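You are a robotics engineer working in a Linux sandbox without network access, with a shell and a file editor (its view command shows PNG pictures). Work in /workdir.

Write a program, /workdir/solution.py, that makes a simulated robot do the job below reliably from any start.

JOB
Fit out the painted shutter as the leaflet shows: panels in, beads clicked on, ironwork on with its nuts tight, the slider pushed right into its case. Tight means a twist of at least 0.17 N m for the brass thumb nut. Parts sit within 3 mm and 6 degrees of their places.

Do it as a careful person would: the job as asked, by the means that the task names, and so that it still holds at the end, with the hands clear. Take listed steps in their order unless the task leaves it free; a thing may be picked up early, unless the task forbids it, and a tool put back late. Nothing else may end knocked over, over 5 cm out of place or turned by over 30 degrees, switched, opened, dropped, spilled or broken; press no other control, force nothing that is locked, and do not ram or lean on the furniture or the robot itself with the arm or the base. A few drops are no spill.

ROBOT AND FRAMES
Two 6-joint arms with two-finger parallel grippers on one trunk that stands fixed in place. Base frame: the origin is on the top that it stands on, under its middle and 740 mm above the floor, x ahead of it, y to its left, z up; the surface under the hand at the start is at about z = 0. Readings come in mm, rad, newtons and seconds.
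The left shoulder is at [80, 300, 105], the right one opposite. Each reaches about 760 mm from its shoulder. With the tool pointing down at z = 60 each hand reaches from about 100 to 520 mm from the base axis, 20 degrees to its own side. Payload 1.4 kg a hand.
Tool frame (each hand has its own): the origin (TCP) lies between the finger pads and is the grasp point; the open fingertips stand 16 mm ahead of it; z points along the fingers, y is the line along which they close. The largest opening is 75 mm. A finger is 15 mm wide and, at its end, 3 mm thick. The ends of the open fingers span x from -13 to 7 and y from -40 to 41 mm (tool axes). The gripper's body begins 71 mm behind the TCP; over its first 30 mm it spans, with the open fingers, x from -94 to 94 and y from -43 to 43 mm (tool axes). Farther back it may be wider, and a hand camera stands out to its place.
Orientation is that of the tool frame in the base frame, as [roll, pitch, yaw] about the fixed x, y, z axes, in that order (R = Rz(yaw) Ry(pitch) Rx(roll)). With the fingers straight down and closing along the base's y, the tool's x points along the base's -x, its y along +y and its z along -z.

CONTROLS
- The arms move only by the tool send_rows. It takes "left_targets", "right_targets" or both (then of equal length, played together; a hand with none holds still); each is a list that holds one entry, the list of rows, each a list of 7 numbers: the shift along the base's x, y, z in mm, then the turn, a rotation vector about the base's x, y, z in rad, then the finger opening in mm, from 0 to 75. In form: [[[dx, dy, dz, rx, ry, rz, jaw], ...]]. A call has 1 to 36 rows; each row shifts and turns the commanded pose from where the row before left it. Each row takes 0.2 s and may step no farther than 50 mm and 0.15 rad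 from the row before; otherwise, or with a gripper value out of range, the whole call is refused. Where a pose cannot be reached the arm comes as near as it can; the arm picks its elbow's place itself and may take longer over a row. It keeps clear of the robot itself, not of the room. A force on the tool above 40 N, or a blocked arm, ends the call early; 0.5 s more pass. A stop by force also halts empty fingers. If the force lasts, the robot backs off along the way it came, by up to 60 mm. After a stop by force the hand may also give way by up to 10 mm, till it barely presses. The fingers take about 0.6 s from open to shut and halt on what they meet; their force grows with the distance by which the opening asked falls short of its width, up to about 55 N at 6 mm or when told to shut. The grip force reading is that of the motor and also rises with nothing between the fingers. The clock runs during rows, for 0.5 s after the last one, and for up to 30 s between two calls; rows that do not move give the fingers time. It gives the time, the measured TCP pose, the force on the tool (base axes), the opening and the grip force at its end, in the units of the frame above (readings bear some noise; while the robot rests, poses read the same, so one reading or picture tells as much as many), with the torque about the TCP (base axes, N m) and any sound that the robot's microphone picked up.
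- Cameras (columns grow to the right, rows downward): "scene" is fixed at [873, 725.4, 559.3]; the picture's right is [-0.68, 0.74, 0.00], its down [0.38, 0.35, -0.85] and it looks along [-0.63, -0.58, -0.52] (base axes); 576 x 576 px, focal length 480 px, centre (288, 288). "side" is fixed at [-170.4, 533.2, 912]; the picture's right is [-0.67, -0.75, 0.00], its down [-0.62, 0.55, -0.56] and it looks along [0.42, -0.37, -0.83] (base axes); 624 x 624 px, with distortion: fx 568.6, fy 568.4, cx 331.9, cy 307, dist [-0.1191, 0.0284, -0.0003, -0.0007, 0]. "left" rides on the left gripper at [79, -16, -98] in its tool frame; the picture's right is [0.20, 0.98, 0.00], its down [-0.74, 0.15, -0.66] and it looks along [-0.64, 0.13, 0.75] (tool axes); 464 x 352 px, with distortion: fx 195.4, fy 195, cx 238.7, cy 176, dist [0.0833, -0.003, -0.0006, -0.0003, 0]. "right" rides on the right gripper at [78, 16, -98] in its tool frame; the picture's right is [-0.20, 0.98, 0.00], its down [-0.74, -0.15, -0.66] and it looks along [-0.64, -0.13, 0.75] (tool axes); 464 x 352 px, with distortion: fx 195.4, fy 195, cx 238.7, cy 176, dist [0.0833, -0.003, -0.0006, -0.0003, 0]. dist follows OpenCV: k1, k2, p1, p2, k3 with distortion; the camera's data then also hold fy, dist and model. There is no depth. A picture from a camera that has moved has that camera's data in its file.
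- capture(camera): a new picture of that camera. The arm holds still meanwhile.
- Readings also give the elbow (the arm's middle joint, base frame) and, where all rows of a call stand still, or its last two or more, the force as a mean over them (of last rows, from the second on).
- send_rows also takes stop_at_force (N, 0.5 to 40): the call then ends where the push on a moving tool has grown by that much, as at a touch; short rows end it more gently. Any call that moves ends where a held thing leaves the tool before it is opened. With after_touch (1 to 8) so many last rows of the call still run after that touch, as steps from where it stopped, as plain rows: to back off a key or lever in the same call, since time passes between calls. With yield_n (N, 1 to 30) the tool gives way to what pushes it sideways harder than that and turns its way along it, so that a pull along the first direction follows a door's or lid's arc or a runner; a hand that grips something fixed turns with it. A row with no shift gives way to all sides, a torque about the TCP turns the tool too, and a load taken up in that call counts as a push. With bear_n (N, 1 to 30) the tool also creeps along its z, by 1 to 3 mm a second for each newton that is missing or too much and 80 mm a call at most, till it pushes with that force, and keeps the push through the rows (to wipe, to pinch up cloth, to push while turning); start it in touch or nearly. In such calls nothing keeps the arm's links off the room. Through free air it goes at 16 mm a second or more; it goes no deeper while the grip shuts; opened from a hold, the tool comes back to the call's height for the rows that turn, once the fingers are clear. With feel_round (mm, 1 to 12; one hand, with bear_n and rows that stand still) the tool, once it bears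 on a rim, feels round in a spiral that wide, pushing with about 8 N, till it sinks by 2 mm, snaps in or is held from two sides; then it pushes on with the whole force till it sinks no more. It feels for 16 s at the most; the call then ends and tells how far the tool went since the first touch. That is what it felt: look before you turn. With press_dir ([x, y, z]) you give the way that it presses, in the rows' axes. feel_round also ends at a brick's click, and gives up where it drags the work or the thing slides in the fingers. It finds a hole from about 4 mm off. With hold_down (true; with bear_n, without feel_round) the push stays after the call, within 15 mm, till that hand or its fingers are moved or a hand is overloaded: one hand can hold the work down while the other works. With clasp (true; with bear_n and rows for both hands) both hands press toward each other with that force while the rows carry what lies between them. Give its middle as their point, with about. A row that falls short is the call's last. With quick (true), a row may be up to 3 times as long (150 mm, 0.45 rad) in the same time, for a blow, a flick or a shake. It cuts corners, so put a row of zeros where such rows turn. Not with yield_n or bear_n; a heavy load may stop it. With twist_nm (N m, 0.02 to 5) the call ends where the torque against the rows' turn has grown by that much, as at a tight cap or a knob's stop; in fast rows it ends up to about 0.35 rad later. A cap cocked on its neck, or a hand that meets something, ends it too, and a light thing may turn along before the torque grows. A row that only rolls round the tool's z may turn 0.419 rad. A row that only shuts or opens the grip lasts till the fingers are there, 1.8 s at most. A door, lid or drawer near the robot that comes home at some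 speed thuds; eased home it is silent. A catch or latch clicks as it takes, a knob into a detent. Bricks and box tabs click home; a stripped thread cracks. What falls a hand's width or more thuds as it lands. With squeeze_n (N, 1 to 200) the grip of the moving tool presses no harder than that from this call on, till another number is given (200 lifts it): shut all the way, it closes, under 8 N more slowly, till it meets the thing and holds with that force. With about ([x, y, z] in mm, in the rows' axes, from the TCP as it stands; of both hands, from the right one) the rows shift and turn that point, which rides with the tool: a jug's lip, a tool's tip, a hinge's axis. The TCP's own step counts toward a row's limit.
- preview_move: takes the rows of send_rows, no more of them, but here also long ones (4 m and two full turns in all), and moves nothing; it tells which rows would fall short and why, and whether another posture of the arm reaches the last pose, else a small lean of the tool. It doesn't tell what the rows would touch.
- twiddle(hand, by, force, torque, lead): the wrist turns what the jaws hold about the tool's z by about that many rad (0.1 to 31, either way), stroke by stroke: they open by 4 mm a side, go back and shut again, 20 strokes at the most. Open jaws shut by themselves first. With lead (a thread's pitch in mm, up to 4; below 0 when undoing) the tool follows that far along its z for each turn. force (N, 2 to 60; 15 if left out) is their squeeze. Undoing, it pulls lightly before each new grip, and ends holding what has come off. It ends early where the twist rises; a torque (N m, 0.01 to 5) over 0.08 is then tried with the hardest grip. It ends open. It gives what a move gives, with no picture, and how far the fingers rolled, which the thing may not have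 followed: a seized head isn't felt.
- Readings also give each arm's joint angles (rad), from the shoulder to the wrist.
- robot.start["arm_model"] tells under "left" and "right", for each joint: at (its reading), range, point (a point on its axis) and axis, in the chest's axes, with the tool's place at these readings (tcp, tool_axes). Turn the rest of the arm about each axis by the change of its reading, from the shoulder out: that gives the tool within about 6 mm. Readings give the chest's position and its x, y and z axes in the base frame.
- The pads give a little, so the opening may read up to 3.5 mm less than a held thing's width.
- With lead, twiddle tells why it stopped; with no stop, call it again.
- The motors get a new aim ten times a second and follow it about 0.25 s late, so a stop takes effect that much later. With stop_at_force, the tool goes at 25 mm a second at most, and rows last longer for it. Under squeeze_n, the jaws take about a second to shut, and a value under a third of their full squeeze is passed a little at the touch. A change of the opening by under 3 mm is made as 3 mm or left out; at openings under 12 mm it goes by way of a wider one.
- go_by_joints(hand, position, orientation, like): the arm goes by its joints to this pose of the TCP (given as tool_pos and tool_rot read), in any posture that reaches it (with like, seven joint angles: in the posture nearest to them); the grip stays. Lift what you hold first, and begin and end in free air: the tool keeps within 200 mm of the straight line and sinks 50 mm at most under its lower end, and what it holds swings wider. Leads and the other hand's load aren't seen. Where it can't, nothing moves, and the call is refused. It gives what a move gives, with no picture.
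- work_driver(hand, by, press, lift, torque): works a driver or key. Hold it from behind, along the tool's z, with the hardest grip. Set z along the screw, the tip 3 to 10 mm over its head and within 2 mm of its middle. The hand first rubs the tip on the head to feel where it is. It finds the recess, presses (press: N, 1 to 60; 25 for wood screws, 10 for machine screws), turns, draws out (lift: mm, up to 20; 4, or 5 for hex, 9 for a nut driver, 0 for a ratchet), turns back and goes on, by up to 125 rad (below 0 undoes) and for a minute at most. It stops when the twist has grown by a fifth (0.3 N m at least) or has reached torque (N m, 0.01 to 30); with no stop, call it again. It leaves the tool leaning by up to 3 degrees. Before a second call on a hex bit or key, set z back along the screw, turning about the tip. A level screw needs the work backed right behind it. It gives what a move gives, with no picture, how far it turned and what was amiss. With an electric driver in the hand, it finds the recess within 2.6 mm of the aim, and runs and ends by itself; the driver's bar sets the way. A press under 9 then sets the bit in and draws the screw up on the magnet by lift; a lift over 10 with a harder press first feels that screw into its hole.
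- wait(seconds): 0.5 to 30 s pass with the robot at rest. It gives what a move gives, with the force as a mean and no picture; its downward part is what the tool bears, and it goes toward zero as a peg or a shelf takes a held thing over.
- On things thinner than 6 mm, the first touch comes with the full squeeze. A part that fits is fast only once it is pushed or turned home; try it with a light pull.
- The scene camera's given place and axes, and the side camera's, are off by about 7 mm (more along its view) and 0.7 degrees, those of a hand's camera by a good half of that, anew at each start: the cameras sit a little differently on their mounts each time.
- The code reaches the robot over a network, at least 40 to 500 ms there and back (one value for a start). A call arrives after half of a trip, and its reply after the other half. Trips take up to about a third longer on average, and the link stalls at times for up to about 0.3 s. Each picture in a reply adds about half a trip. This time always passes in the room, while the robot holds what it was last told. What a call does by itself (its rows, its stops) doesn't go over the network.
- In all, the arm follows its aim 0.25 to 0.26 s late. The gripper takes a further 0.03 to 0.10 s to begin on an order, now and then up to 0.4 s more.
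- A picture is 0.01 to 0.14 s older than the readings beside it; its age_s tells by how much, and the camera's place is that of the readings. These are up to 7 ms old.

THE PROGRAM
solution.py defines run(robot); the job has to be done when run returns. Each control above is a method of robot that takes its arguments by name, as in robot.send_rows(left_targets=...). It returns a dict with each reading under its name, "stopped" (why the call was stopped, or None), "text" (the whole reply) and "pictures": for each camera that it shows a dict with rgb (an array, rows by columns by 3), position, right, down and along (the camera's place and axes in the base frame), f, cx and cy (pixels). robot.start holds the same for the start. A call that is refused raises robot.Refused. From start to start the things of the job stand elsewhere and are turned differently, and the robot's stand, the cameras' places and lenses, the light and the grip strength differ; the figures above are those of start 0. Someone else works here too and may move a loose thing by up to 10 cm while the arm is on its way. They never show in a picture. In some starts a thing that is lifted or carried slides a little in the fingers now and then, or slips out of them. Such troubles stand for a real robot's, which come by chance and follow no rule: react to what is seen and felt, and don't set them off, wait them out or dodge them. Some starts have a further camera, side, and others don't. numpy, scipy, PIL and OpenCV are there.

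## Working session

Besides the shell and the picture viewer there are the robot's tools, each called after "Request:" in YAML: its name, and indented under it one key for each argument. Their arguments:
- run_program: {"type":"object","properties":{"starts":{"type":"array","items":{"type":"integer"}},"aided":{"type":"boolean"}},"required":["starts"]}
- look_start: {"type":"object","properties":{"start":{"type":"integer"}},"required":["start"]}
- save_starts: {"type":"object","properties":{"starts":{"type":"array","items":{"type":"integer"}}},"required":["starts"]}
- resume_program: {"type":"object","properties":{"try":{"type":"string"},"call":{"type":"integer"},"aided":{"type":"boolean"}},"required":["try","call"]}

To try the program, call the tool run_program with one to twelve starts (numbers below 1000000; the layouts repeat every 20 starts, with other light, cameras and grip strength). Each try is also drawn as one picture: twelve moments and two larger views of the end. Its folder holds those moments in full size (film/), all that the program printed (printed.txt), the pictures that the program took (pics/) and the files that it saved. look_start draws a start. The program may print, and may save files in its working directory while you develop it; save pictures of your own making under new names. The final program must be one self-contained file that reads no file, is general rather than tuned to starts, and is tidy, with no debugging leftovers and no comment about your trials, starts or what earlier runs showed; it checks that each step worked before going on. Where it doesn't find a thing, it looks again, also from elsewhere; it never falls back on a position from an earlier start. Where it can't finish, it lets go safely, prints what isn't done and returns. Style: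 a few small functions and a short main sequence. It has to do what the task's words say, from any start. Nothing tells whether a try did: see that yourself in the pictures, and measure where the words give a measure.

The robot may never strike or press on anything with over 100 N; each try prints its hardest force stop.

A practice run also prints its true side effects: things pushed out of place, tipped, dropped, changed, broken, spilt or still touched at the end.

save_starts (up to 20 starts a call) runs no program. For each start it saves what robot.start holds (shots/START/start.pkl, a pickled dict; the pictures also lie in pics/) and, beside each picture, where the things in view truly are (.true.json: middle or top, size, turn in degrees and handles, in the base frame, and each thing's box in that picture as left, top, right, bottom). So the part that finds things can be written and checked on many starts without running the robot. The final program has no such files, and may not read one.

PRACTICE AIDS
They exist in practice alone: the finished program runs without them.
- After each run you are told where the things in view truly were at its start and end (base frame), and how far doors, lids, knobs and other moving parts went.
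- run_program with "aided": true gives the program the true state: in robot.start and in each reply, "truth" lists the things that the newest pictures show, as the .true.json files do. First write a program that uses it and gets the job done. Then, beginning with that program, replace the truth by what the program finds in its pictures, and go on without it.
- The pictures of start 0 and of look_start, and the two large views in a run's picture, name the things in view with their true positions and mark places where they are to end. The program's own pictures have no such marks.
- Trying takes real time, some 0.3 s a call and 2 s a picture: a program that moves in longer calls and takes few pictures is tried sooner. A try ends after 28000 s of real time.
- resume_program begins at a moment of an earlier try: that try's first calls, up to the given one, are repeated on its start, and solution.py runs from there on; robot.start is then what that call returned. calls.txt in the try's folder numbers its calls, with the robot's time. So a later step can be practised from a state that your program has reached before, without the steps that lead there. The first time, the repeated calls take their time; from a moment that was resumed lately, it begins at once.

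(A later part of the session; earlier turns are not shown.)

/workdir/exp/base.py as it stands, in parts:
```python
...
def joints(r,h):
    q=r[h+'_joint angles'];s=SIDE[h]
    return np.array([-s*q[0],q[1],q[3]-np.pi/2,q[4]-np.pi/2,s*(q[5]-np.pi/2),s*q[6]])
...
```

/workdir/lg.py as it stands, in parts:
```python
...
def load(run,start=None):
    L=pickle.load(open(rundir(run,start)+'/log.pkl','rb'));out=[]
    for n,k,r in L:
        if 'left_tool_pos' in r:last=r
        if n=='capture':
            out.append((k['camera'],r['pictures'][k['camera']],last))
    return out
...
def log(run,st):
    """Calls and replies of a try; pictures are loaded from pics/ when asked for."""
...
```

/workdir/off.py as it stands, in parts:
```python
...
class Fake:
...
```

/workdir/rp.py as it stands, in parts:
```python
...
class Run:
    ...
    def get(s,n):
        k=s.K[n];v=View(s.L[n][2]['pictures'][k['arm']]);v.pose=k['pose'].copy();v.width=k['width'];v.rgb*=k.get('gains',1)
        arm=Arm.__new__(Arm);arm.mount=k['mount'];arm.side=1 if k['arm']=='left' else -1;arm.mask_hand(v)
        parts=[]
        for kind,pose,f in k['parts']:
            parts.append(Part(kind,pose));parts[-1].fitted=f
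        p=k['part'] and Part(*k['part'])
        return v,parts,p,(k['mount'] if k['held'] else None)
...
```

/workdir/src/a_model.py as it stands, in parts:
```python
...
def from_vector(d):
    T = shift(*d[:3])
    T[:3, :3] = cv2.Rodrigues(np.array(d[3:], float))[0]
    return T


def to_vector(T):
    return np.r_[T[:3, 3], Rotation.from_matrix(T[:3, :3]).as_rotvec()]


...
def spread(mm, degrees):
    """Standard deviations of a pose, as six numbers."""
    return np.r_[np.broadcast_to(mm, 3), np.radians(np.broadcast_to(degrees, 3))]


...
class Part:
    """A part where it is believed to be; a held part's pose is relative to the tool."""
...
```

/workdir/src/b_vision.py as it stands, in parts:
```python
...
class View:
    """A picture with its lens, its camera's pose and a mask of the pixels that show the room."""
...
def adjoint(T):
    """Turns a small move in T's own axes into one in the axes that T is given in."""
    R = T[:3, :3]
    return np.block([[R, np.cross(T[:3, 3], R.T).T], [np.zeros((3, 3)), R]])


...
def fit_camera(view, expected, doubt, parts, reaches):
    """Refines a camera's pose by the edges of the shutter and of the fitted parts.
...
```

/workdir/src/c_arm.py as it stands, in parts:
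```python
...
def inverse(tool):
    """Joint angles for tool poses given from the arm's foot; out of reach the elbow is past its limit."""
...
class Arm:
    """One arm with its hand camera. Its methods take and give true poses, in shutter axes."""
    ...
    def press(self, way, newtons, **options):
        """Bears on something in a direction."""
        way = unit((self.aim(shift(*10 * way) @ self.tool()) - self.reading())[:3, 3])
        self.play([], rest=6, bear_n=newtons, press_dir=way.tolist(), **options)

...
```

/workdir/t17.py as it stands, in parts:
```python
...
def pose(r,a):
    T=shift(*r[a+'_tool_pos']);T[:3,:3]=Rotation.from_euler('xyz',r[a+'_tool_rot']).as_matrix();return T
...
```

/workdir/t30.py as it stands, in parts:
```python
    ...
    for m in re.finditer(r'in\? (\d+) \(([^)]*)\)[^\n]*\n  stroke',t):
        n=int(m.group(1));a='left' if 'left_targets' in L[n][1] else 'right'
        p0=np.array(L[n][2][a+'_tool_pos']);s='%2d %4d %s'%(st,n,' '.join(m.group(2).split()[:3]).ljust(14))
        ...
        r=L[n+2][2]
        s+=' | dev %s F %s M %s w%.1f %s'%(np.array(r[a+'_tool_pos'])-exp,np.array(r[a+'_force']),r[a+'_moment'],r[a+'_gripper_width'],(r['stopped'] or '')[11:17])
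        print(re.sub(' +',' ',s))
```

```bash
cd /workdir && cat > jt.py <<'E'
"""jt.py RUN START FROM TO: calls with joints"""
import lg,numpy as np,sys,re
np.set_printoptions(precision=1,suppress=True,linewidth=200)
L=lg.log(int(sys.argv[1]),int(sys.argv[2]))
for n in range(int(sys.argv[3]),int(sys.argv[4])+1):
    c,k,r=L[n]
    if c=='capture':print(n,'cap');continue
    a='left' if 'left_targets' in k else 'right'
    rows=np.array(k[a+'_targets'][0])
    t=' / '.join(l for l in r.get('text','').split('\n') if 'reach' in l or 'stopped' in l)
    t=re.sub(r'; the commanded pose.*|\((left|right) hand\)|(left|right) hand out of reach, approached as far as the arm can: |\(1 is at the shoulder\)','',t)
    s=' '.join(map(str,(n,a[0],len(rows),rows.sum(0)[:6]*(1,1,1,57.3,57.3,57.3),{x[:4]:b for x,b in k.items() if 'targets' not in x and x!='press_dir'} or '',np.array(r[a+'_tool_pos']),np.delete(r[a+'_joint angles'],2).tolist(),'F',np.array(r[a+'_force']),r[a+'_gripper_width'],t[:110])))
    print(re.sub(' +',' ',s).replace(',',''))
E
python jt.py 10 17 424 443; python jt.py 10 18 406 419
```

```text
424 l 1 [0. 0. 0. 0. 0. 0.] [483. 195.1 36.5] [0.415 0.586 1.466 1.018 2.278 1.609] F [ 0.6 -2.1 3.1] 15.0 stopped in row 1 : the force on the tool passed its limit at 40 N (the readings are from after the stop)
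425 l 2 [-0.1 0.5 30.3 -0. -0. 0. ] [481.3 196.2 62.7] [0.414 0.565 1.389 1.121 2.276 1.606] F [ 1.4 -0.1 -2.6] 15.0 
426 l 2 [ 1.6 -0.6 4.1 -0.2 -0.5 0.1] [482.6 194.9 67.4] [0.412 0.564 1.374 1.133 2.269 1.604] F [ 1.2 -1.9 -1.7] 15.0 
427 l 34 [ -27.6 -316.3 42.4 -33.8 -3.7 -155.2] [ 456.4 -116.9 109.8] [0.714 0.862 0.771 0.906 1.065 -0.686] F [-2.7 2.6 -3.4] 15.0 
428 l 2 [-1.4 -4.5 -0. -0.5 -0.9 -0.9] [ 454.1 -121.6 109.2] [0.723 0.866 0.771 0.899 1.063 -0.696] F [ 0.2 -0.3 -1.9] 15.0 
429 cap
430 l 2 [ 1.7 -1.8 -5.4 -0.8 -0.6 0.3] [ 455.1 -123.3 102.2] [0.723 0.853 0.824 0.845 1.065 -0.695] F [ 0.6 0.6 -2.8] 15.0 
431 cap
432 l 2 [ 1.2 0.4 -5.4 -0.6 -0.2 0.4] [ 456.2 -123.4 96.4] [0.719 0.838 0.883 0.791 1.056 -0.691] F [ 1.9 -1.5 -0.8] 15.0 
433 cap
434 l 2 [ 0.7 0.8 -2.5 0.1 -0. 0.3] [ 456.1 -123.2 93.8] [0.719 0.831 0.906 0.77 1.058 -0.688] F [ 2.3 -1.6 -2. ] 15.0 
435 l 2 [0.8 0.6 0.1 0.3 0.2 0. ] [ 458.3 -123.2 96.6] [0.717 0.833 0.895 0.775 1.058 -0.688] F [-2. 1.9 -3. ] 15.0 
436 l 2 [-1.4 0.6 -2.7 0.5 0.4 -0.2] [ 457.4 -122.9 95.2] [0.717 0.845 0.873 0.798 1.058 -0.693] F [-1.6 0.8 -2.5] 15.0 
437 l 2 [-0.5 0.3 -1.3 -0. -0. 0.1] [ 456.2 -121.9 92.6] [0.717 0.845 0.881 0.796 1.058 -0.691] F [ 0.3 0.5 -0.7] 15.0 
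438 l 1 [ 0.7 -0.8 -2.7 -0.2 -0.3 0.1] {'stop': 12} [ 455.3 -123.2 92. ] [0.719 0.829 0.916 0.763 1.056 -0.682] F [ 0.8 -0.8 1.3] 15.0 
439 l 1 [ 1.7 0. -16.6 0.2 -0.1 -0.1] {'stop': 14} [ 455.7 -127.1 82.8] [0.716 0.829 0.967 0.698 1.03 -0.677] F [-0.9 1.9 4.8] 14.7 
440 l 6 [0. 0. 0. 0. 0. 0.] {'bear': 10} [ 457.2 -128.8 80. ] [0.716 0.829 0.984 0.667 1.023 -0.674] F [0.3 1.5 7.4] 14.6 
441 l 6 [0. 0. 0. 0. 0. 0.] {'bear': 12 'feel': 3} [ 456.4 -131.2 79.9] [0.73 0.794 1.056 0.592 1.066 -0.635] F [-0.2 2.1 5.2] 14.6 
442 l 1 [ 0.6 8. -4.5 2.7 1.1 -1.8] {'stop': 14} [ 459.5 -130.8 79.4] [0.723 0.85 0.942 0.698 1.042 -0.709] F [ 2.5 -1. 6.6] 14.6 
443 l 6 [0. 0. 0. 0. 0. 0.] {'bear': 10} [ 458.5 -131.7 78.4] [0.723 0.848 0.949 0.691 1.033 -0.709] F [ 3.2 -2.2 7.5] 14.6 
406 cap
407 l 2 [ 0.8 1.5 -8.8 -0.1 0.8 0.1] [456. -17.8 85.2] [0.642 0.874 0.726 1.272 1.264 -0.904] F [ 0.9 -1.1 -1.1] 14.9 
408 l 2 [ 1.3 0. 1.1 0.1 -0.3 -0.2] [457.3 -18.8 87.7] [0.644 0.894 0.684 1.297 1.265 -0.909] F [-1.3 1.3 -2.6] 14.9 
409 l 2 [-0. 1. -1.4 0.1 -0.1 0.1] [456.7 -18. 84.3] [0.644 0.885 0.712 1.281 1.267 -0.908] F [ 2.7 -1.4 1.3] 14.9 
410 l 2 [ 0.6 0.2 2. -0.2 -0.4 -0. ] [457.5 -18.7 88.1] [0.642 0.873 0.721 1.271 1.267 -0.908] F [-1.5 0.3 -1.8] 14.9 
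411 cap
412 l 2 [-0.1 0.7 -5.2 0.9 0.2 -0.1] [456.6 -18.2 83.6] [0.646 0.876 0.731 1.265 1.274 -0.908] F [-1.8 1. -2.4] 14.9 
413 l 2 [ 0.8 0.2 -0.7 0.2 0.2 -0.1] [457.3 -18.3 83.2] [0.646 0.885 0.716 1.276 1.274 -0.911] F [-2.2 1.3 -0.5] 14.9 
414 l 1 [ 0.1 0.2 -4.3 0.1 -0. 0. ] {'stop': 12} [457. -18.2 82.9] [0.644 0.878 0.73 1.265 1.272 -0.909] F [-2.5 0.3 -1.4] 14.9 stopped in row 1 : the force on the tool changed by as much as was asked
415 l 1 [ 0.4 -0. -18.5 0.2 0.1 -0.1] {'stop': 14} [456. -18.5 79.9] [0.646 0.878 0.74 1.26 1.272 -0.908] F [ 2.4 -2.7 1.2] 14.9 stopped in row 1 : the force on the tool changed by as much as was asked
416 l 6 [0. 0. 0. 0. 0. 0.] {'bear': 10} [455.9 -18.3 76. ] [0.646 0.876 0.759 1.246 1.271 -0.908] F [1.3 0.3 7.2] 14.6 
417 l 6 [0. 0. 0. 0. 0. 0.] {'bear': 12 'feel': 3} [446.1 -25. 77. ] [0.681 0.796 0.902 1.145 1.311 -0.897] F [1.7 3.7 7. ] 14.6 
418 l 1 [ 11.3 6.8 -12.6 -0.2 2.4 0.7] {'stop': 14} [451.8 -20.9 71.2] [0.649 0.84 0.846 1.18 1.26 -0.887] F [ 0.4 3.2 15.8] 14.6 
419 l 6 [0. 0. 0. 0. 0. 0.] {'bear': 10} [452.8 -20.5 72.4] [0.649 0.853 0.817 1.201 1.262 -0.887] F [3.1 2.1 9.8] 14.6 
```

```bash
cd /workdir && cat rp.py vw.py; grep -n -A3 -E "^hinge 389" runs/010_start18/say.txt | head -0; sed -n '/^hinge 389/,/hover 433/p' runs/010_start18/say.txt | grep track
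```

```text
from off import *
class Run:
    def __init__(s,run,st=None):
        s.d=lg.rundir(run,st);s.L=lg.log(run,st);s.K={k['n']:k for k in pickle.load(open(s.d+'/looks.pkl','rb'))}
    def get(s,n):
        k=s.K[n];v=View(s.L[n][2]['pictures'][k['arm']]);v.pose=k['pose'].copy();v.width=k['width'];v.rgb*=k.get('gains',1)
        arm=Arm.__new__(Arm);arm.mount=k['mount'];arm.side=1 if k['arm']=='left' else -1;arm.mask_hand(v)
        parts=[]
        for kind,pose,f in k['parts']:
            parts.append(Part(kind,pose));parts[-1].fitted=f
        p=k['part'] and Part(*k['part'])
        return v,parts,p,(k['mount'] if k['held'] else None)
    def index(s):
        print(' '.join('%d:%s%s%.2f'%(n,k['part'][0][:2],'H' if k['held'] else '',k['part'][2]) for n,k in s.K.items() if k['part']))
def detail(v,parts,p,mount,S=2,w=None,size=(620,470),gam=.65,dots=True):
    back=inv(v.pose);scene=[(SHUTTER,back)]+[(q.shape,back@q.pose) for q in parts];which=[0]+[i+1 for i,q in enumerate(parts) if q.fitted]
    c=v.centre
    if p:
        scene.append((p.shape,(back if mount is None else inv(mount))@p.pose));which.append(len(scene)-1)
        if w:c=v.pixels(scene[-1][1][:3,3])
    S=size[0]/(w or 464);M=np.array([[S,0,size[0]/2-S*c[0]],[0,S,size[1]/2-S*c[1]]])
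    im=cv2.warpAffine((255*(v.rgb/255)**gam*(.75+.25*v.free[...,None])).astype(np.uint8),M,size,flags=cv2.INTER_CUBIC)
    for i in which if dots else []:
        pts,nrm,mv,sides,fl=outline(v,*scene[i],scene,bool(p) and i==len(scene)-1);u=v.pixels(pts);off,mer=find_edges(v,u,nrm,sides,2)
        for q,o,m,n in zip(u,off,mer,nrm):
            a=tuple(np.rint(M@np.r_[q,1]).astype(int));own=p and i==len(scene)-1
            cv2.circle(im,a,1,((0,255,0) if own else (0,160,255)) if m>.35 else (255,255,0) if m>0 else (255,0,255),-1)
            if m>0 and abs(o)>.7:cv2.line(im,a,tuple(np.rint(M@np.r_[q+o*n,1]).astype(int)),(255,255,255))
    return im
def show(r,ns,path='v/a.png',cols=3,**k):
    lg.sheet([detail(*r.get(n),**k) for n in ns],path,cols=cols,labels=ns)
if __name__=='__main__':
    r=Run(int(sys.argv[1]),int(sys.argv[2]))
    if len(sys.argv)>3: show(r,[int(a) for a in sys.argv[3].split(',')],w=int(sys.argv[4]) if len(sys.argv)>4 else None)
    else: r.index()
import sys;sys.path.insert(0,'/workdir')
from rp import *
ims=[];labels=[]
for a in sys.argv[1:]:
    run,st,n,*w=map(int,a.split(':'));r=Run(run,st)
    ims.append(detail(*r.get(n),w=w[0] if w else None));labels.append(a)
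lg.sheet(ims,'v/a.png',cols=3,labels=labels)
    track 0.26 (-0.2 -0.1 -0.1 -0.3 0.8 0.3) 0.53 (-3.5 -0.3 2.4 -2.7 0.0 1.4)
    track 0.56 (-0.4 -0.3 -0.3 -0.6 -0.1 0.5) 0.61 (-0.1 -0.4 -1.4 -1.1 0.3 0.5)
    track 0.59 (-0.3 -0.4 -0.3 -0.7 -0.6 0.3) 0.61 (-0.1 -0.5 -1.0 -1.0 -0.4 0.3)
    track 0.15 (-0.2 -0.1 0.0 -0.1 -0.9 0.1) 0.18 (-3.0 0.0 6.4 0.2 10.6 -0.1)
    track 0.16 (-0.3 -0.1 0.0 -0.2 -0.7 0.1) 0.20 (-2.2 -0.1 6.3 0.1 9.6 -0.5)
    track 0.15 (0.3 -0.2 0.0 0.0 -1.4 -0.3) 0.19 (-1.9 -0.2 5.0 0.1 10.5 -0.6)
```

```bash
cd /workdir && python vw.py 10:18:404:260 10:18:411:260 10:18:422:260 10:17:429:260 10:17:433:260 10:17:446:260 2>&1 | tail -1; sed -n '/^hinge 415/,/hover 455/p' runs/010_start17/say.txt | grep track; python rp.py 10 18 | tr ' ' '\n' | grep -E "^4[0-7]" | tr '\n' ' '; python rp.py 10 17 | tr ' ' '\n' | grep -E "^4[2-7]" | tr '\n' ' '
```

```text
    track 0.70 (-0.5 -0.2 -0.1 0.0 -0.1 0.0) 0.70 (-0.3 -0.2 -0.4 -0.1 -0.0 0.0)
    track 0.65 (-0.5 -0.1 0.0 -0.0 -0.2 -0.1) 0.65 (-0.7 -0.1 0.3 0.1 -0.2 -0.0)
    track 0.63 (-0.5 -0.1 0.0 -0.1 -0.2 -0.1) 0.62 (-0.7 -0.1 0.4 0.0 -0.3 -0.1)
    track 0.12 (-0.3 -0.1 0.2 -0.9 -0.1 0.5) 0.16 (-0.4 -0.1 2.8 0.1 -0.9 0.6)
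    track 0.11 (0.2 -0.2 -0.1 0.2 -0.4 -0.3) 0.17 (-9.1 0.1 2.0 -0.0 0.1 -0.4)
    track 0.17 (-0.5 -0.2 0.2 -0.9 -0.6 0.3) 0.22 (-12.7 -0.1 7.9 -0.5 -0.6 0.2)
46:paH0.78 404:hiH0.53 406:hiH0.56 411:hiH0.59 422:hiH0.15 424:hiH0.16 429:hiH0.15 442:hiH0.12 444:hiH0.13 449:hiH0.11 466:hi0.05 469:hi0.21 471:hi0.21 473:hi0.21 476:hi0.34 478:hi0.34 46:paH0.72 420:hi0.78 429:hiH0.70 431:hiH0.65 433:hiH0.63 446:hiH0.12 448:hiH0.11 453:hiH0.17 464:hiH0.07 467:hiH0.08 470:hiH0.09 
```

View /workdir/v/a.png

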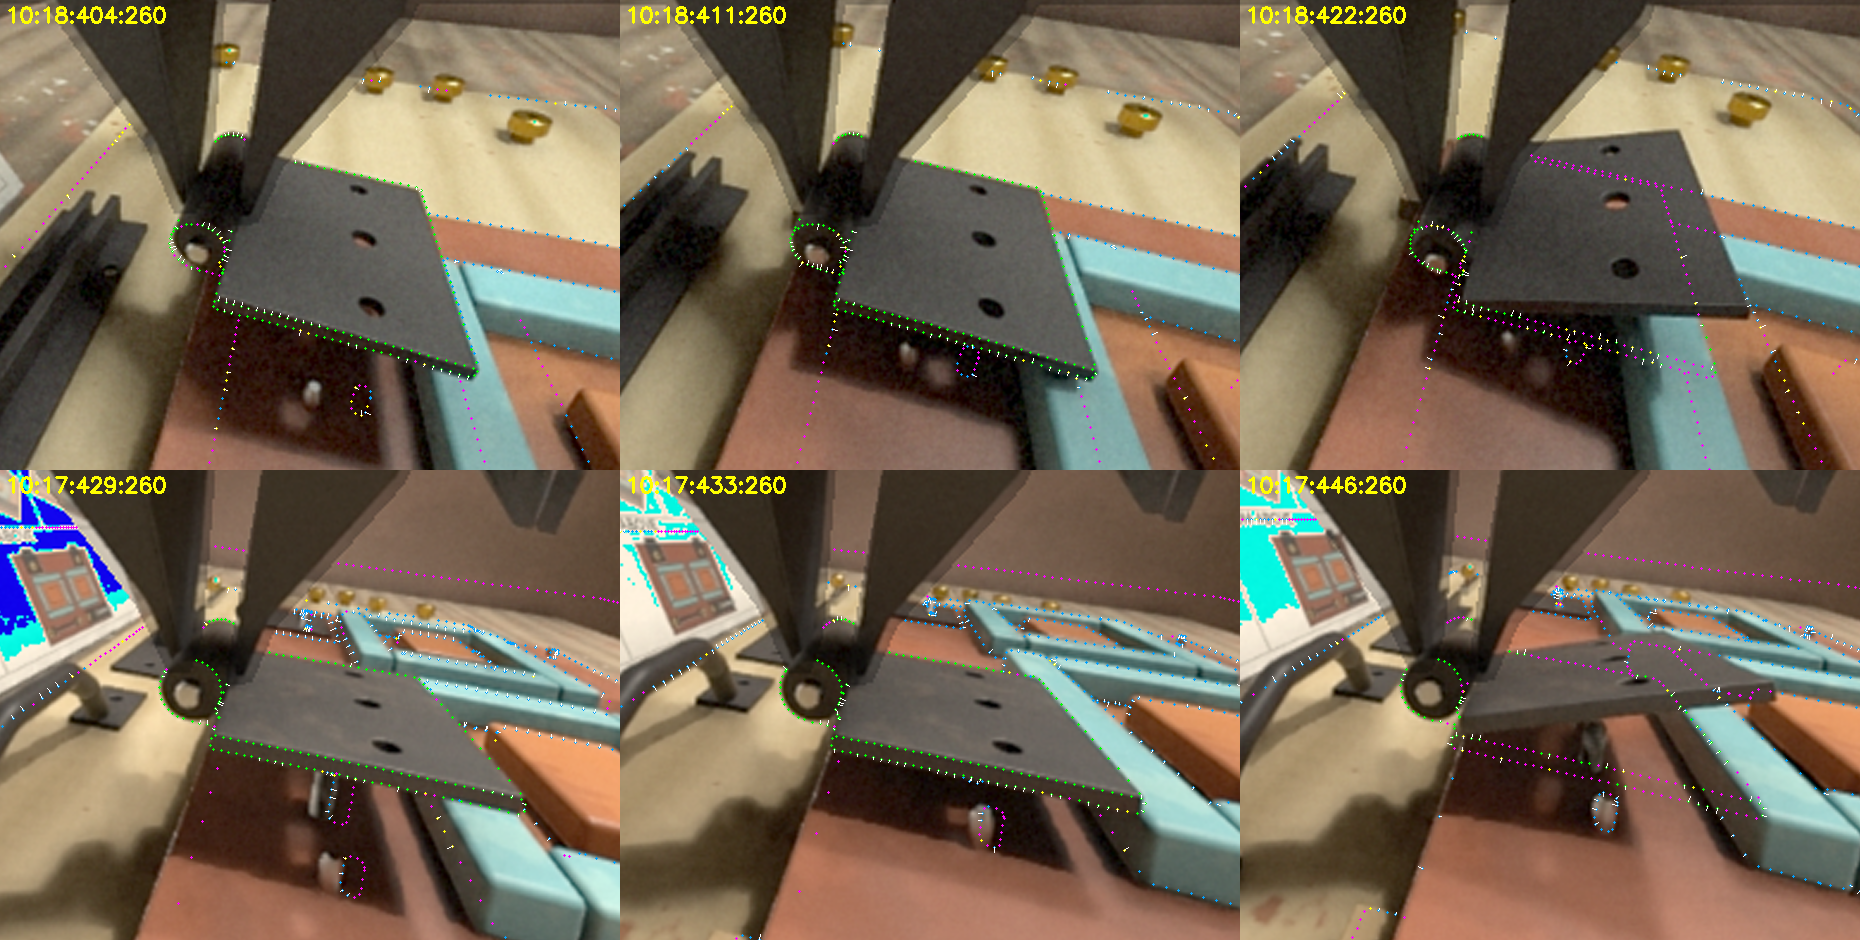

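```bash
cd /workdir && cat off.py && sed -n 1,260p src/b_vision.py
```

```text
import sys,pickle,time,types
sys.path.insert(0,'/workdir')
import lg,lay
src=''.join(open(f'/workdir/src/{n}.py').read() for n in ('a_model','b_vision','c_arm','d_plan'))
exec(compile(src,'src','exec'))
np.set_printoptions(precision=1,suppress=True,linewidth=170)
def say(*a,end='\n'):print(*a,end=end)
class Fake:
    def __init__(s,start): s.start=start
    def capture(s,camera): return {'pictures':{camera:s.pic}}
def survey(run,start):
    L=pickle.load(open(lg.rundir(run,start)+'/log.pkl','rb'));R=Fake(L[0][2])
    arms={n:Arm(R,n,set()) for n in('left','right')};views={'left':[],'right':[],'scene':[]}
    for n,k,r in L:
        if 'left_tool_pos' in r:last=r
        if n=='capture':
            c=k['camera'];R.pic=r['pictures'][c]
            if c in arms: arms[c].reply=last;views[c].append(arms[c].capture())
            else: views[c].append(View(R.pic))
    return R,arms,views
def frame_truth(i):
    lb=[t['centre'] for t in lay.truth(i%20) if t['name'].startswith('long')]
    return min(c[0] for c in lb)+25,lb[0][1]+305
def overlay(view,parts=(),s=2,held=None,mount=None,shutter=True):
    im=cv2.resize((255*(view.rgb/255)**.75).astype(np.uint8),None,fx=s,fy=s,interpolation=cv2.INTER_CUBIC)
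    back=inv(view.pose);scene=[(SHUTTER,back)]+[(p.shape,back@p.pose) for p in parts]
    if held is not None: scene.append((held.shape,inv(mount)@held.pose))
    for k,(sh,po) in enumerate(scene):
        if k==0 and not shutter: continue
        pts=outline(view,sh,po,scene,False)[0]
        for u in (view.pixels(pts)+.5)*s-.5:
            cv2.circle(im,(int(round(u[0])),int(round(u[1]))),0 if s<3 else 1,(0,255,0) if k==0 else (255,0,255),-1)
    return im
# ---------------------------------------------------------------- pictures


def tint(rgb):
    """Colours in the terms of COLOURS."""
    v = np.log(np.maximum(rgb, 0) + 8)
    return np.stack([.45 * v.mean(-1), v[..., 0] - v[..., 1], v[..., 2] - v[..., 1]], -1)


class View:
    """A picture with its lens, its camera's pose and a mask of the pixels that show the room."""

    def __init__(self, picture):
        self.rgb = picture["rgb"].astype(np.float32)
        self.focal = np.array([picture["f"], picture.get("fy", picture["f"])])
        self.centre = np.array([picture["cx"], picture["cy"]]) - .5
        self.lens = np.array(picture.get("dist", np.zeros(5)))
        self.pose = shift(*picture["position"])
        axes = np.array([picture["right"], picture["down"], picture["along"]]).T
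        self.pose[:3, :3] = Rotation.from_matrix(axes).as_matrix()
        self.free = np.zeros(self.rgb.shape[:2], bool)
        self.free[2:-2, 2:-2] = True

    def pixels(self, points):
        """Where points, given in the camera's axes, are seen."""
        x, y = (np.clip(points[..., i] / np.maximum(points[..., 2], 1), -2, 2) for i in (0, 1))
        r, k = x * x + y * y, self.lens
        scale = 1 + r * (k[0] + k[1] * r)
        return self.centre + self.focal * np.stack([x * scale + 2 * k[2] * x * y + k[3] * (r + 2 * x * x),
                                                    y * scale + 2 * k[3] * x * y + k[2] * (r + 2 * y * y)], -1)

    def normals(self, points, tangents):
        """Normals of edges in the picture, and the pixels that these edges move per mm along each axis."""
        normal = unit(self.pixels(points + .1 * unit(tangents)) - self.pixels(points))[:, ::-1] * (1, -1)
        moves = [((self.pixels(points + d) - self.pixels(points - d)) * normal).sum(1) for d in np.eye(3) / 2]
        return normal, np.stack(moves, 1)

    def shows(self, pixels):
        i = np.rint(pixels).astype(int)
        return self.free[i[..., 1].clip(0, self.free.shape[0] - 1), i[..., 0].clip(0, self.free.shape[1] - 1)]

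    def without(self, parts, material):
        """A copy that does not show what these parts have of a material."""
        view, known = copy.copy(self), np.zeros(self.free.shape, np.uint8)
        for part in parts:
            for corners, m in part.shape.solids:
                points = carry(inv(self.pose) @ part.pose, corners)
                if m == material and points[:, 2].min() > 20:
                    cv2.fillConvexPoly(known, cv2.convexHull(np.rint(self.pixels(points)).astype(np.int32)), 1)
        view.free = self.free & (cv2.dilate(known, np.ones((3, 3))) == 0)
        return view

    def colours(self, pixels):
        u = pixels.astype(np.float32)
        return cv2.remap(self.rgb, u[..., 0], u[..., 1], cv2.INTER_CUBIC, borderMode=cv2.BORDER_REPLICATE)


def cast(scene, rays):
    """First hits of rays from the camera in a scene of (shape, pose in the camera's axes)."""
    depth, material, normal = np.full(len(rays), 1e9), np.full(len(rays), ANY), np.zeros_like(rays)
    for shape, pose in scene:
        some = np.flatnonzero(norm(np.cross(unit(rays), pose[:3, 3]), axis=1) < shape.radius)
        if len(some):
            t, m, n = shape.hit(inv(pose)[:3, 3], rays[some] @ pose[:3, :3])
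            nearer = t < depth[some]
            some = some[nearer]
            depth[some], material[some], normal[some] = t[nearer], m[nearer], n[nearer] @ pose[:3, :3].T
    return depth, material, normal


def edge_points(shape, eye, focal):
    """Points with tangents, about 3 pixels apart, on the edges and hole rims that face the eye."""
    front = (shape.planes[:, :3] @ eye + shape.planes[:, 3] > 0)[shape.faces]
    sharp = shape.planes[shape.faces, :3].prod(1).sum(1) < .6
    a, b = shape.ends[(front[:, 0] != front[:, 1]) | (front[:, 0] & sharp)].transpose(1, 0, 2)
    sight = (a + b) / 2 - eye
    counts = np.ceil(norm(np.cross(b - a, unit(sight)), axis=1) * focal / norm(sight, axis=1) / 3)
    counts = counts.astype(int).clip(1, 150)
    edge = np.repeat(np.arange(len(counts)), counts)
    t = (np.arange(len(edge)) - (np.cumsum(counts) - counts)[edge] + .5) / counts[edge]
    points, tangents = [a[edge] + (b - a)[edge] * t[:, None]], [(b - a)[edge]]
    for x, y, radius in shape.holes:
        sight = eye - (x, y, 0)
        if focal * (2 * radius * sight[2] - PLATE * norm(sight[:2])) / (sight @ sight) < 3.5:
            continue
        angle = np.arctan2(eye[1] - y, eye[0] - x) + np.radians(range(-75, 76, 25))
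        out = np.c_[np.cos(angle), np.sin(angle), 0 * angle]
        points.append(radius * out + (x, y, PLATE))
        tangents.append(np.cross(out, (0, 0, 1)))
    return np.vstack(points), np.vstack(tangents), np.arange(sum(map(len, points))) >= len(edge)


def outline(view, shape, pose, scene, creases):
    """Visible points of a shape's edges, in the camera's axes.

    Each comes with its normal, its moves, the materials on both sides and its flank: 0 or 1 at the ends, else 2.
    """
    points, tangents, rim = edge_points(shape, inv(pose)[:3, 3], view.focal[0])
    flank = np.where(rim | (abs(tangents[:, 0]) > abs(tangents[:, 1])), 2, points[:, 0] > 0)
    points, tangents = carry(pose, points), tangents @ pose[:3, :3].T
    keep = view.shows(view.pixels(points)) & (points[:, 2] > 20)
    points, tangents, rim, flank = points[keep], tangents[keep], rim[keep], flank[keep]
    normal, moves = view.normals(points, tangents)
    aside = .5 * moves / np.maximum((moves ** 2).sum(1, keepdims=True), 1e-9)
    (t0, m0, n0), (t1, m1, n1) = cast(scene, points - aside), cast(scene, points + aside)
    hidden_by = (1 - np.maximum(t0, t1)) * norm(points, axis=1)
    keep = (hidden_by < 2.5) & (rim | (m0 != m1) | (abs(t0 - t1) > .04) | creases & ((n0 * n1).sum(1) < .6))
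    sides = np.where(rim[:, None], ANY, np.c_[m0, m1])
    return points[keep], normal[keep], moves[keep], sides[keep], flank[keep]


def find_edges(view, pixels, normal, sides, reach):
    """Offset along each normal to the edge that best parts the expected materials, and its merit."""
    if not len(pixels):
        return np.zeros(0), np.zeros(0)
    steps = np.arange(-reach - 2.5, reach + 2.6, .5)
    line, along = pixels[:, None] + steps[:, None] * normal[:, None], normal[:, None, ::-1] * (1, -1)
    rgb = sum(view.colours(line + k * along) for k in (-1, 0, 1)) / 3
    slope = norm(rgb[:, 2:] - rgb[:, :-2], axis=-1)
    slope = (slope[:, :-2] + 2 * slope[:, 1:-1] + slope[:, 2:]) / 4
    before, here, after = slope[:, 2:-4], slope[:, 3:-3], slope[:, 4:-2]
    colour, steps = tint(rgb), steps[5:-5]
    change, due = colour[:, 9:-1] - colour[:, 1:-9], (COLOURS[sides[:, 1]] - COLOURS[sides[:, 0]])[:, None]
    size, vague = norm(change, axis=-1), np.isin(sides, (ANY, STEEL))
    merit = (unit(change) * unit(due)).sum(-1) * (.6 * ramp(size, 0, .12) + .4 * ramp(size, 0, .4))
    for k, seen in enumerate((colour[:, 1:-9], colour[:, 9:-1])):
        off = norm((seen - COLOURS[sides[:, k], None])[..., 1:], axis=-1)
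        merit *= np.exp(-(off / np.where(sides[:, k, None] == BRASS, 1.4, .7)) ** 2)
    plain = np.where((sides == BRASS).sum(1, keepdims=True) == 1, .22, .4) * ramp(size, 0, .15)
    merit = np.where(vague.any(1)[:, None], .7 * ramp(size, 0, .25), np.maximum(merit, plain))
    merit = np.where((sides == (ANY, BLACK)).all(1)[:, None], ramp(change[..., 0], 0, -.25), merit)
    merit *= (here >= before) & (here > after) & view.shows(line[:, 5:-5])
    merit *= ramp(here, 1, 5)
    best = np.arange(len(pixels)), (merit * np.exp(-.4 * (steps / reach) ** 2)).argmax(1)
    fine = .25 * (before - after)[best] / np.minimum((before - 2 * here + after)[best], -1e-6)
    return steps[best[1]] + fine.clip(-.5, .5), np.where(merit[best] > .2, merit[best], 0)


def edge_terms(view, shape, pose, scene, reach, creases=False):
    """Normal equations for a small move of a shape in the camera's axes; per flank, points that fit and all points."""
    points, normal, moves, sides, flank = outline(view, shape, pose, scene, creases)
    offset, merit = find_edges(view, view.pixels(points), normal, sides, reach)
    jacobian = np.c_[moves, np.cross(points, moves)]
    weight = merit / (1 + (offset / max(reach / 3, .7)) ** 2) * np.where((sides == BENCH).any(1), .3, 1)
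    agreement = ramp(merit, 0, .45) * np.exp(-(offset / 1.5) ** 2)
    telling = np.where((sides[:, 0] != sides[:, 1]) | (sides[:, 0] == ANY), 1, .25)
    tally = np.array([np.bincount(flank, agreement * telling, 3), np.bincount(flank, telling, 3)])
    return jacobian.T @ (jacobian * weight[:, None]), jacobian.T @ (weight * offset), tally


def adjoint(T):
    """Turns a small move in T's own axes into one in the axes that T is given in."""
    R = T[:3, :3]
    return np.block([[R, np.cross(T[:3, 3], R.T).T], [np.zeros((3, 3)), R]])


def scene_of(view, parts):
    back = inv(view.pose)
    return [(SHUTTER, back)] + [(p.shape, back @ p.pose) for p in parts]


def fit_camera(view, expected, doubt, parts, reaches):
    """Refines a camera's pose by the edges of the shutter and of the fitted parts.

    Returns its new covariance and the share of the shutter's edges that fit.
    """
    prior, known = inv(doubt), [0] + [i + 1 for i, p in enumerate(parts) if p.fitted]
    for reach in reaches:
        scene = scene_of(view, parts)
        hs, bs, tallies = zip(*(edge_terms(view, *scene[i], scene, reach) for i in known))
        doubt = inv(prior + sum(hs))
        view.pose = view.pose @ from_vector(-doubt @ (sum(bs) + prior @ to_vector(inv(expected) @ view.pose)))
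    return doubt, tallies[0][0].sum() / (tallies[0][1].sum() + 20)


def fit_part(views, part, others, doubt, reaches=(8, 5, 3, 2, 2), about=None):
    """Refines a part's pose by its edges and scores it. Its doubt is about its own origin, or about another pose."""
    first = part.pose
    axes = adjoint(inv(shift(*first[:3, 3]) if about is None else about) @ first)
    prior = axes.T @ np.diag(doubt ** -2.) @ axes
    for reach in reaches:
        H, g, tally = prior.copy(), -prior @ to_vector(inv(first) @ part.pose), 0
        for view in views:
            scene = scene_of(view, others + [part])
            h, b, counts = edge_terms(view, *scene[-1], scene, reach, True)
            link = adjoint(scene[-1][1])
            H, g, tally = H + link.T @ h @ link, g + link.T @ b, tally + counts
        part.pose = part.pose @ from_vector(np.linalg.solve(H, g))
    good, count = tally
    part.score = good.sum() / (count.sum() + 3) * ((good + .5) / (count + .5))[:2].min() ** .5
    part.whole = count[:2].min() > 1.5
    return part


# ---------------------------------------------------------------- finding things


def likeness(colour, material):
    """From 0 to 1: how much each colour looks like the material."""
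    light, red, blue = np.moveaxis(colour, -1, 0)
    if material == TEAL:
        return ramp(red, 0, -.2)
    if material == RED:
        return ramp(red, .25, .4) * ramp(blue, -.55, -.45)
    if material == ORANGE:
        return ramp(red, .3, .45) * ramp(blue, -.25, -.4)
    if material == BRASS:
        return ramp(blue, -.5, -.75) * ramp(red, .62, .5)
    if material == STEEL:    # it mirrors the room, so it is known only by standing out
        around = cv2.medianBlur((colour * 60 + 80).clip(0, 255).astype(np.uint8), 21)
        return ramp(norm(colour - (around - 79.5) / 60, axis=-1), .06, .2)
    return ramp(blue, -.22, -.13) * ramp(abs(red - .05), .25, .15) * ramp(light, 2.2, 2.05)


def top_view(view, middle, half, z, cell):
    """Colours of a square of the level z from above, where they are seen, and the square's corner."""
    corner = np.subtract(middle, half)
    xs, ys = (corner[i] + np.arange(0, 2 * half, cell) for i in (0, 1))
    grid = np.stack([*np.meshgrid(xs, ys), np.full((len(ys), len(xs)), z)], -1)
    pixels = view.pixels(carry(inv(view.pose), grid))
    return tint(view.colours(pixels)), view.shows(pixels), corner


def white_balance(views):
    """Gains for red, green and blue that give the board its known colour."""
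    points = box(range(-140, 221, 20), np.r_[-440:-239:20, 240:441:20], [BOARD])
    pixels = [view.pixels(carry(inv(view.pose), points)) for view in views]
    seen = np.vstack([view.colours(u[None])[0][view.shows(u)] for view, u in zip(views, pixels)])
    return (BOARD_RGB / np.median(seen, 0)).astype(np.float32)


def stencil(solids, degrees, cell, rim):
    """+1 inside the plans of solids turned by an angle, -1 in a band around them, each summing to one."""
    half = int((norm(np.vstack(solids)[:, :2], axis=1).max() + rim) / cell + 2)
    x = np.arange(-half, half + 1) * cell
    hulls = [ConvexHull(carry(spot(0, 0, 0, degrees), corners)[:, :2]).equations for corners in solids]
    gap = np.min([np.max([a * x + b * x[:, None] + c for a, b, c in hull], 0) for hull in hulls], 0)
    inside, band = gap < .5, (gap > rim / 3) & (gap < rim)
    return (inside / inside.sum() - band / band.sum()).astype(np.float32)


def best_matches(layers, angles, cell, rim, least, most):
    """Peaks (score, x, y, degrees) of the match between top views and their solids, best first."""
    scores = np.array([np.min([cv2.filter2D(image.astype(np.float32), -1, stencil(solids, a, cell, rim),
                                            borderType=cv2.BORDER_CONSTANT) for image, solids in layers], 0)
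                       for a in angles])
    best = cv2.GaussianBlur(scores.max(0), (0, 0), 1)
    peaks = np.argwhere((best > least) & (best >= cv2.dilate(best, np.ones((13, 13)))))
    return sorted(((best[r, c], c * cell, r * cell, angles[scores[:, r, c].argmax()]) for r, c in peaks))[::-1][:most]


def shutter_match(views, middle, half, angles):
    """The pose of the red frame that best explains the views."""
    image = 0
    for view in views:
        colour, seen, corner = top_view(view, middle, half, TOP, 3)
        red = likeness(colour, RED)
        image = image + seen * (red - (1 - red) * ramp(colour[..., 2], -.2, -.3) * ramp(colour[..., 0], 1.9, 2.1))
    found = best_matches([(image, [corners for corners, _ in SHUTTER.solids[:5]])], angles, 3, 24, 0, 1)
    _, x, y, degrees = found[0] if found else (0, half, half, 0)
```

```bash
cd /workdir && python - <<'E'
import pickle,numpy as np
for st in [2,3,16,19,18,17,15,10,1,5,0]:
    K=pickle.load(open(f'runs/010_start{st}/looks.pkl','rb'))
    for a in('left','right'):
        g=np.array([k['agreement'] for k in K if k['arm']==a and k['n']<600])
        print(st,a[0],len(g),np.percentile(g,[5,25,50,90]).round(2),' '.join('%d:%.2f'%(k['n'],k['agreement']) for k in K if k['arm']==a and k['held'] and k['agreement']<.45 and k['n']<600)[:150])
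E
```

```text
2 l 66 [0.55 0.67 0.73 0.79] 241:0.21
2 r 55 [0.57 0.65 0.73 0.8 ] 
3 l 92 [0.5  0.71 0.77 0.81] 
3 r 28 [0.62 0.72 0.76 0.82] 
16 l 79 [0.5  0.58 0.75 0.81] 
16 r 55 [0.63 0.74 0.76 0.83] 
19 l 67 [0.61 0.73 0.78 0.82] 
19 r 64 [0.58 0.69 0.73 0.82] 
18 l 93 [0.31 0.55 0.75 0.82] 404:0.36 422:0.36 429:0.44 442:0.44 496:0.39 498:0.38 503:0.32 516:0.27 521:0.31 525:0.31
18 r 38 [0.62 0.71 0.77 0.82] 
17 l 42 [0.3  0.38 0.47 0.77] 429:0.30 431:0.28 433:0.31 446:0.37 448:0.40 453:0.38 464:0.29 467:0.34 470:0.37 482:0.39 485:0.34 490:0.38 501:0.40 504:0.37 509:0.42
17 r 102 [0.64 0.7  0.75 0.79] 
15 l 89 [0.67 0.76 0.8  0.83] 
15 r 22 [0.63 0.7  0.75 0.8 ] 
10 l 65 [0.57 0.73 0.78 0.82] 
10 r 52 [0.59 0.71 0.77 0.82] 
1 l 70 [0.53 0.65 0.72 0.78] 
1 r 56 [0.56 0.71 0.75 0.82] 
5 l 19 [0.53 0.68 0.71 0.77] 
5 r 95 [0.57 0.72 0.76 0.82] 
0 l 66 [0.44 0.66 0.74 0.8 ] 
0 r 40 [0.59 0.66 0.71 0.79] 
```

```bash
cd /workdir && cat > t31.py <<'E'
from rp import *
import multiprocessing as mp
def job(st):
    r=Run(10,st);out=[];weak=np.diag(spread(12,3)**2);rng=np.random.default_rng(0)
    arms={a:Arm(Fake(r.L[0][2]),a,set()) for a in('left','right')}
    hist={a:[] for a in arms}
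    for n,(c,k,rep) in enumerate(r.L):
        if c!='capture':
            for a in arms:hist[a].append(np.delete(rep[a+'_joint angles'],2))
            last=rep;continue
        if n not in r.K or n>1000 or st==11 and n>630:continue
        K=r.K[n];a=K['arm'];v,parts,p,mount=r.get(n)
        if p: parts=parts+[Part(p.kind,v.pose@inv(mount)@p.pose if mount is not None else p.pose)]
        reading=inv(arms[a].foot)@View(rep['pictures'][a]).pose@inv(arms[a].given_mount)
        p0=v.pose.copy();best=None;tcp=adjoint(inv(K['mount']))
        for t in range(25):
            v.pose=p0@from_vector(tcp@(rng.normal(size=6)*spread(7,1.2))*(t>0))
            cov,ag=fit_camera(v,p0,weak,parts,(12,8,5,3,2,2) if t else (3,2,2,2))
            if best is None or ag>best[0]+.02:best=(ag,v.pose.copy(),cov)
            if best[0]>.6:break
        out.append(dict(n=n,arm=a,reading=reading,pose=best[1],cov=best[2],ag=best[0],ag0=K['agreement'],p0=p0,mount=K['mount'],held=K['held'] and p.kind,hist=np.array(hist[a][-8:]),force=last[a+'_force'],moment=last[a+'_moment']))
    return st,out
with mp.Pool(2) as P: D=dict(P.map(job,[18,17,2,3,16,19,15,10,1,5,0,11],1))
pickle.dump(D,open('tmp/looks10.pkl','wb'))
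for st,out in D.items():
    for o in out:
        if o['ag']>o['ag0']+.12:print(st,o['arm'][0],o['n'],'%.2f->%.2f'%(o['ag0'],o['ag']),((o['pose']-o['p0'])@inv(o['mount']))[:3,3],np.degrees(to_vector(o['mount']@inv(o['p0'])@o['pose']@inv(o['mount']))[3:]),inverse(o['reading']))
E
time OMP_NUM_THREADS=1 python t31.py | sed 's/  */ /g' | awk 'NR%2==0' | head -50
```

```text
Still running in the background as job /tmp/bash_jobs.1000/ef9a0b091247 (pid 2664).
```

```bash
cat /tmp/bash_jobs.1000/ef9a0b091247/stdout /tmp/bash_jobs.1000/ef9a0b091247/stderr; head -2 /workdir/runs/010_start1[78]/say.txt
```

```text
18 l 103 0.29->0.44 [-14.3 -2. -1.1] [ 1.5 -0.2 1. ] [-0.9 1. -1. -0.6 -0.3 -0.6]
18 l 395 0.55->0.69 [-0.4 -6.5 -0.4] [-0. 0. 0.7] [ 0.3 0.8 -0.6 -0.1 -0.3 -1.9]
18 l 406 0.46->0.61 [-11.4 -6.2 -4.9] [1.7 0.1 1.1] [-0.6 0.9 -0.9 -0.3 -0.3 -0.9]
18 l 422 0.36->0.49 [-5.9 3.8 5.6] [1. 1.2 1.3] [-0.6 0.9 -0.9 -0.3 -0.3 -0.9]
18 l 442 0.44->0.68 [-16.2 -3.2 -2.5] [0.8 0.1 0.6] [-0.7 0.9 -0.9 -0.3 -0.3 -0.9]
18 l 449 0.45->0.71 [-15.3 -3.8 -3.1] [0.9 0.1 0.5] [-0.6 0.9 -0.9 -0.3 -0.3 -0.9]
18 l 498 0.38->0.64 [-8.4 -5.4 -4.8] [ 1.6 -0.1 0.8] [-0.6 0.8 -0.8 -0.3 -0.3 -0.9]
18 l 516 0.27->0.71 [-7.1 -0.9 -1.8] [0.6 0.1 0. ] [-0.7 0.8 -0.7 -0.4 -0.3 -0.9]
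18 l 525 0.31->0.61 [-11.8 0.1 0.4] [-0. 0.2 0.1] [-0.6 0.8 -0.7 -0.4 -0.3 -0.9]
18 l 660 -0.08->0.10 [-17.8 4.3 4.9] [ 2. -0.6 2.5] [-1.9 -0.6 0.7 -0.1 0.1 0.3]
18 l 816 -0.05->0.16 [-5.3 15.1 0.8] [-0.5 -0.5 -0.1] [-1.8 -0.6 0.7 -0.1 0. 0.2]
18 l 889 0.15->0.75 [-8.8 -3.3 -0.6] [0. 0.5 1. ] [-0.6 0.8 -0.8 -0.3 0. 0. ]
18 l 898 0.16->0.73 [-8.7 -3.7 -1.3] [0.1 0.5 1. ] [-0.6 0.8 -0.8 -0.3 0. 0. ]
18 l 947 0.65->0.78 [-0.5 -1.6 -0.7] [-0.1 -0.5 0.5] [-0.1 0.7 -0.5 -0.3 0. 1.6]
17 l 12 0.61->0.78 [ 0.5 -0.9 2.1] [ 0.2 0.4 -0.1] [-1.3 0.5 -0.6 -0.3 0. 0. ]
17 l 71 0.48->0.64 [ 0.3 -0.2 3.1] [-0.4 0.4 0.1] [-0.2 -0.1 0.4 -0.6 0. 0. ]
17 l 429 0.30->0.51 [-5.3 -2.9 -1.9] [ 0. 0.1 -0.1] [-0.7 0.9 -0.8 -0.7 -0.5 -0.7]
17 l 485 0.34->0.47 [-3.7 -1.5 -1.2] [-0.2 -0.2 -0.2] [-0.7 0.9 -0.8 -0.7 -0.5 -0.7]
17 r 850 0.30->0.72 [ 2.2 13. -7.6] [-0.5 -7.9 -0.3] [-0.5 0.7 -0.4 -0.7 -0.7 -0.9]
2 l 553 0.49->0.67 [-12.2 9. 10.1] [-1.5 -1.4 -1.1] [-1.3 0.5 -0.2 -0.3 -0. 1.6]
16 l 60 0.59->0.77 [-0.1 0. 0.1] [-0. 0.1 -0. ] [ 0.5 0.2 0. -0.4 0.2 1.3]
16 l 64 0.63->0.79 [-0.5 2.1 2.3] [-0.1 0.1 0.1] [ 0.7 0.2 0. -0.4 -0.2 -1.3]
16 l 69 0.57->0.72 [ 0.1 -0.4 0.1] [-0.1 -0.2 0. ] [ 0.6 0.1 0.2 -0.6 0. 0. ]
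16 l 74 0.58->0.78 [-0.4 -0.2 0.3] [-0.1 -0.1 -0.1] [ 0.5 0.2 0. -0.4 0.2 1.3]
16 l 78 0.65->0.79 [-0.3 1.8 2.2] [-0.1 0.1 0.1] [ 0.7 0.2 0. -0.4 -0.2 -1.3]
16 l 83 0.56->0.72 [ 0.1 -0.4 0.1] [-0.1 -0.1 0. ] [ 0.6 0.1 0.2 -0.6 -0. 0. ]
16 l 90 0.57->0.72 [ 0.1 -0.4 0.1] [-0.1 -0.2 0. ] [ 0.6 0.1 0.2 -0.6 0. 0. ]
16 l 97 0.56->0.72 [ 0.1 -0.5 0.1] [-0.1 -0.2 0. ] [ 0.6 0.1 0.2 -0.6 0. 0. ]
10 l 75 0.68->0.81 [-0.1 -0. 0. ] [-0. 0. 0.] [ 0.3 0.2 0.1 -0.3 0.3 1.3]
10 l 325 0.57->0.71 [-1.5 3.1 0.8] [ 0.7 -0.9 0.4] [-0.4 -0.1 0.7 -0.4 -0. -0. ]
1 l 461 0.25->0.61 [ 1.8 -5.9 -1.2] [0.7 0.1 0.7] [ 0.3 1. -1. -0.1 0. 0. ]
1 l 468 0.59->0.80 [-1.9 -0.8 -1.8] [-0.7 -1.2 0.1] [ 0.4 0.5 -0.4 -0.3 -0.1 -0.7]
0 l 939 0.51->0.64 [-0.7 0.1 2. ] [ 0.4 1. -0.1] [ 0.2 0. 0.5 -0.6 0. 1.3]
0 l 982 0.40->0.70 [ 2. 2. -4.7] [-2.2 1.2 -1. ] [ 0.2 0. 0.5 -0.6 0. 1.3]

real	10m26.850s
user	19m19.655s
sys	0m1.527s
==> /workdir/runs/010_start17/say.txt <==
0.52 0.61 0.71 0.74 0.65 0.44 0.51 [15.3 -2.3 -3.3] [ 0.  -1.5 -0.3  0.9  1.7  3.5 -0.9 -0.3] [140.9 130.9 121.6]
0.80 0.78 0.79 0.79 0.75 0.58 0.65 [-21.   -9.8  -0.9] [ 0.2 -0.7 -0.2  0.5 -0.4 -2.2  0.3 -0.2] [100.3  89.   86.3]

==> /workdir/runs/010_start18/say.txt <==
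0.74 0.78 0.76 0.79 0.73 0.56 0.51 [17.  -0.9  1.1] [ 0.  -0.6  0.4  0.2  1.7  4.4 -0.9  1.3] [118.1 121.7 116.9]
0.80 0.79 0.83 0.71 0.79 0.71 0.62 [-14.   -2.9  -0.3] [ 0.1 -0.9  0.   0.2  0.5 -2.2 -0.4 -2.9] [122.4 104.7  95.1]
```

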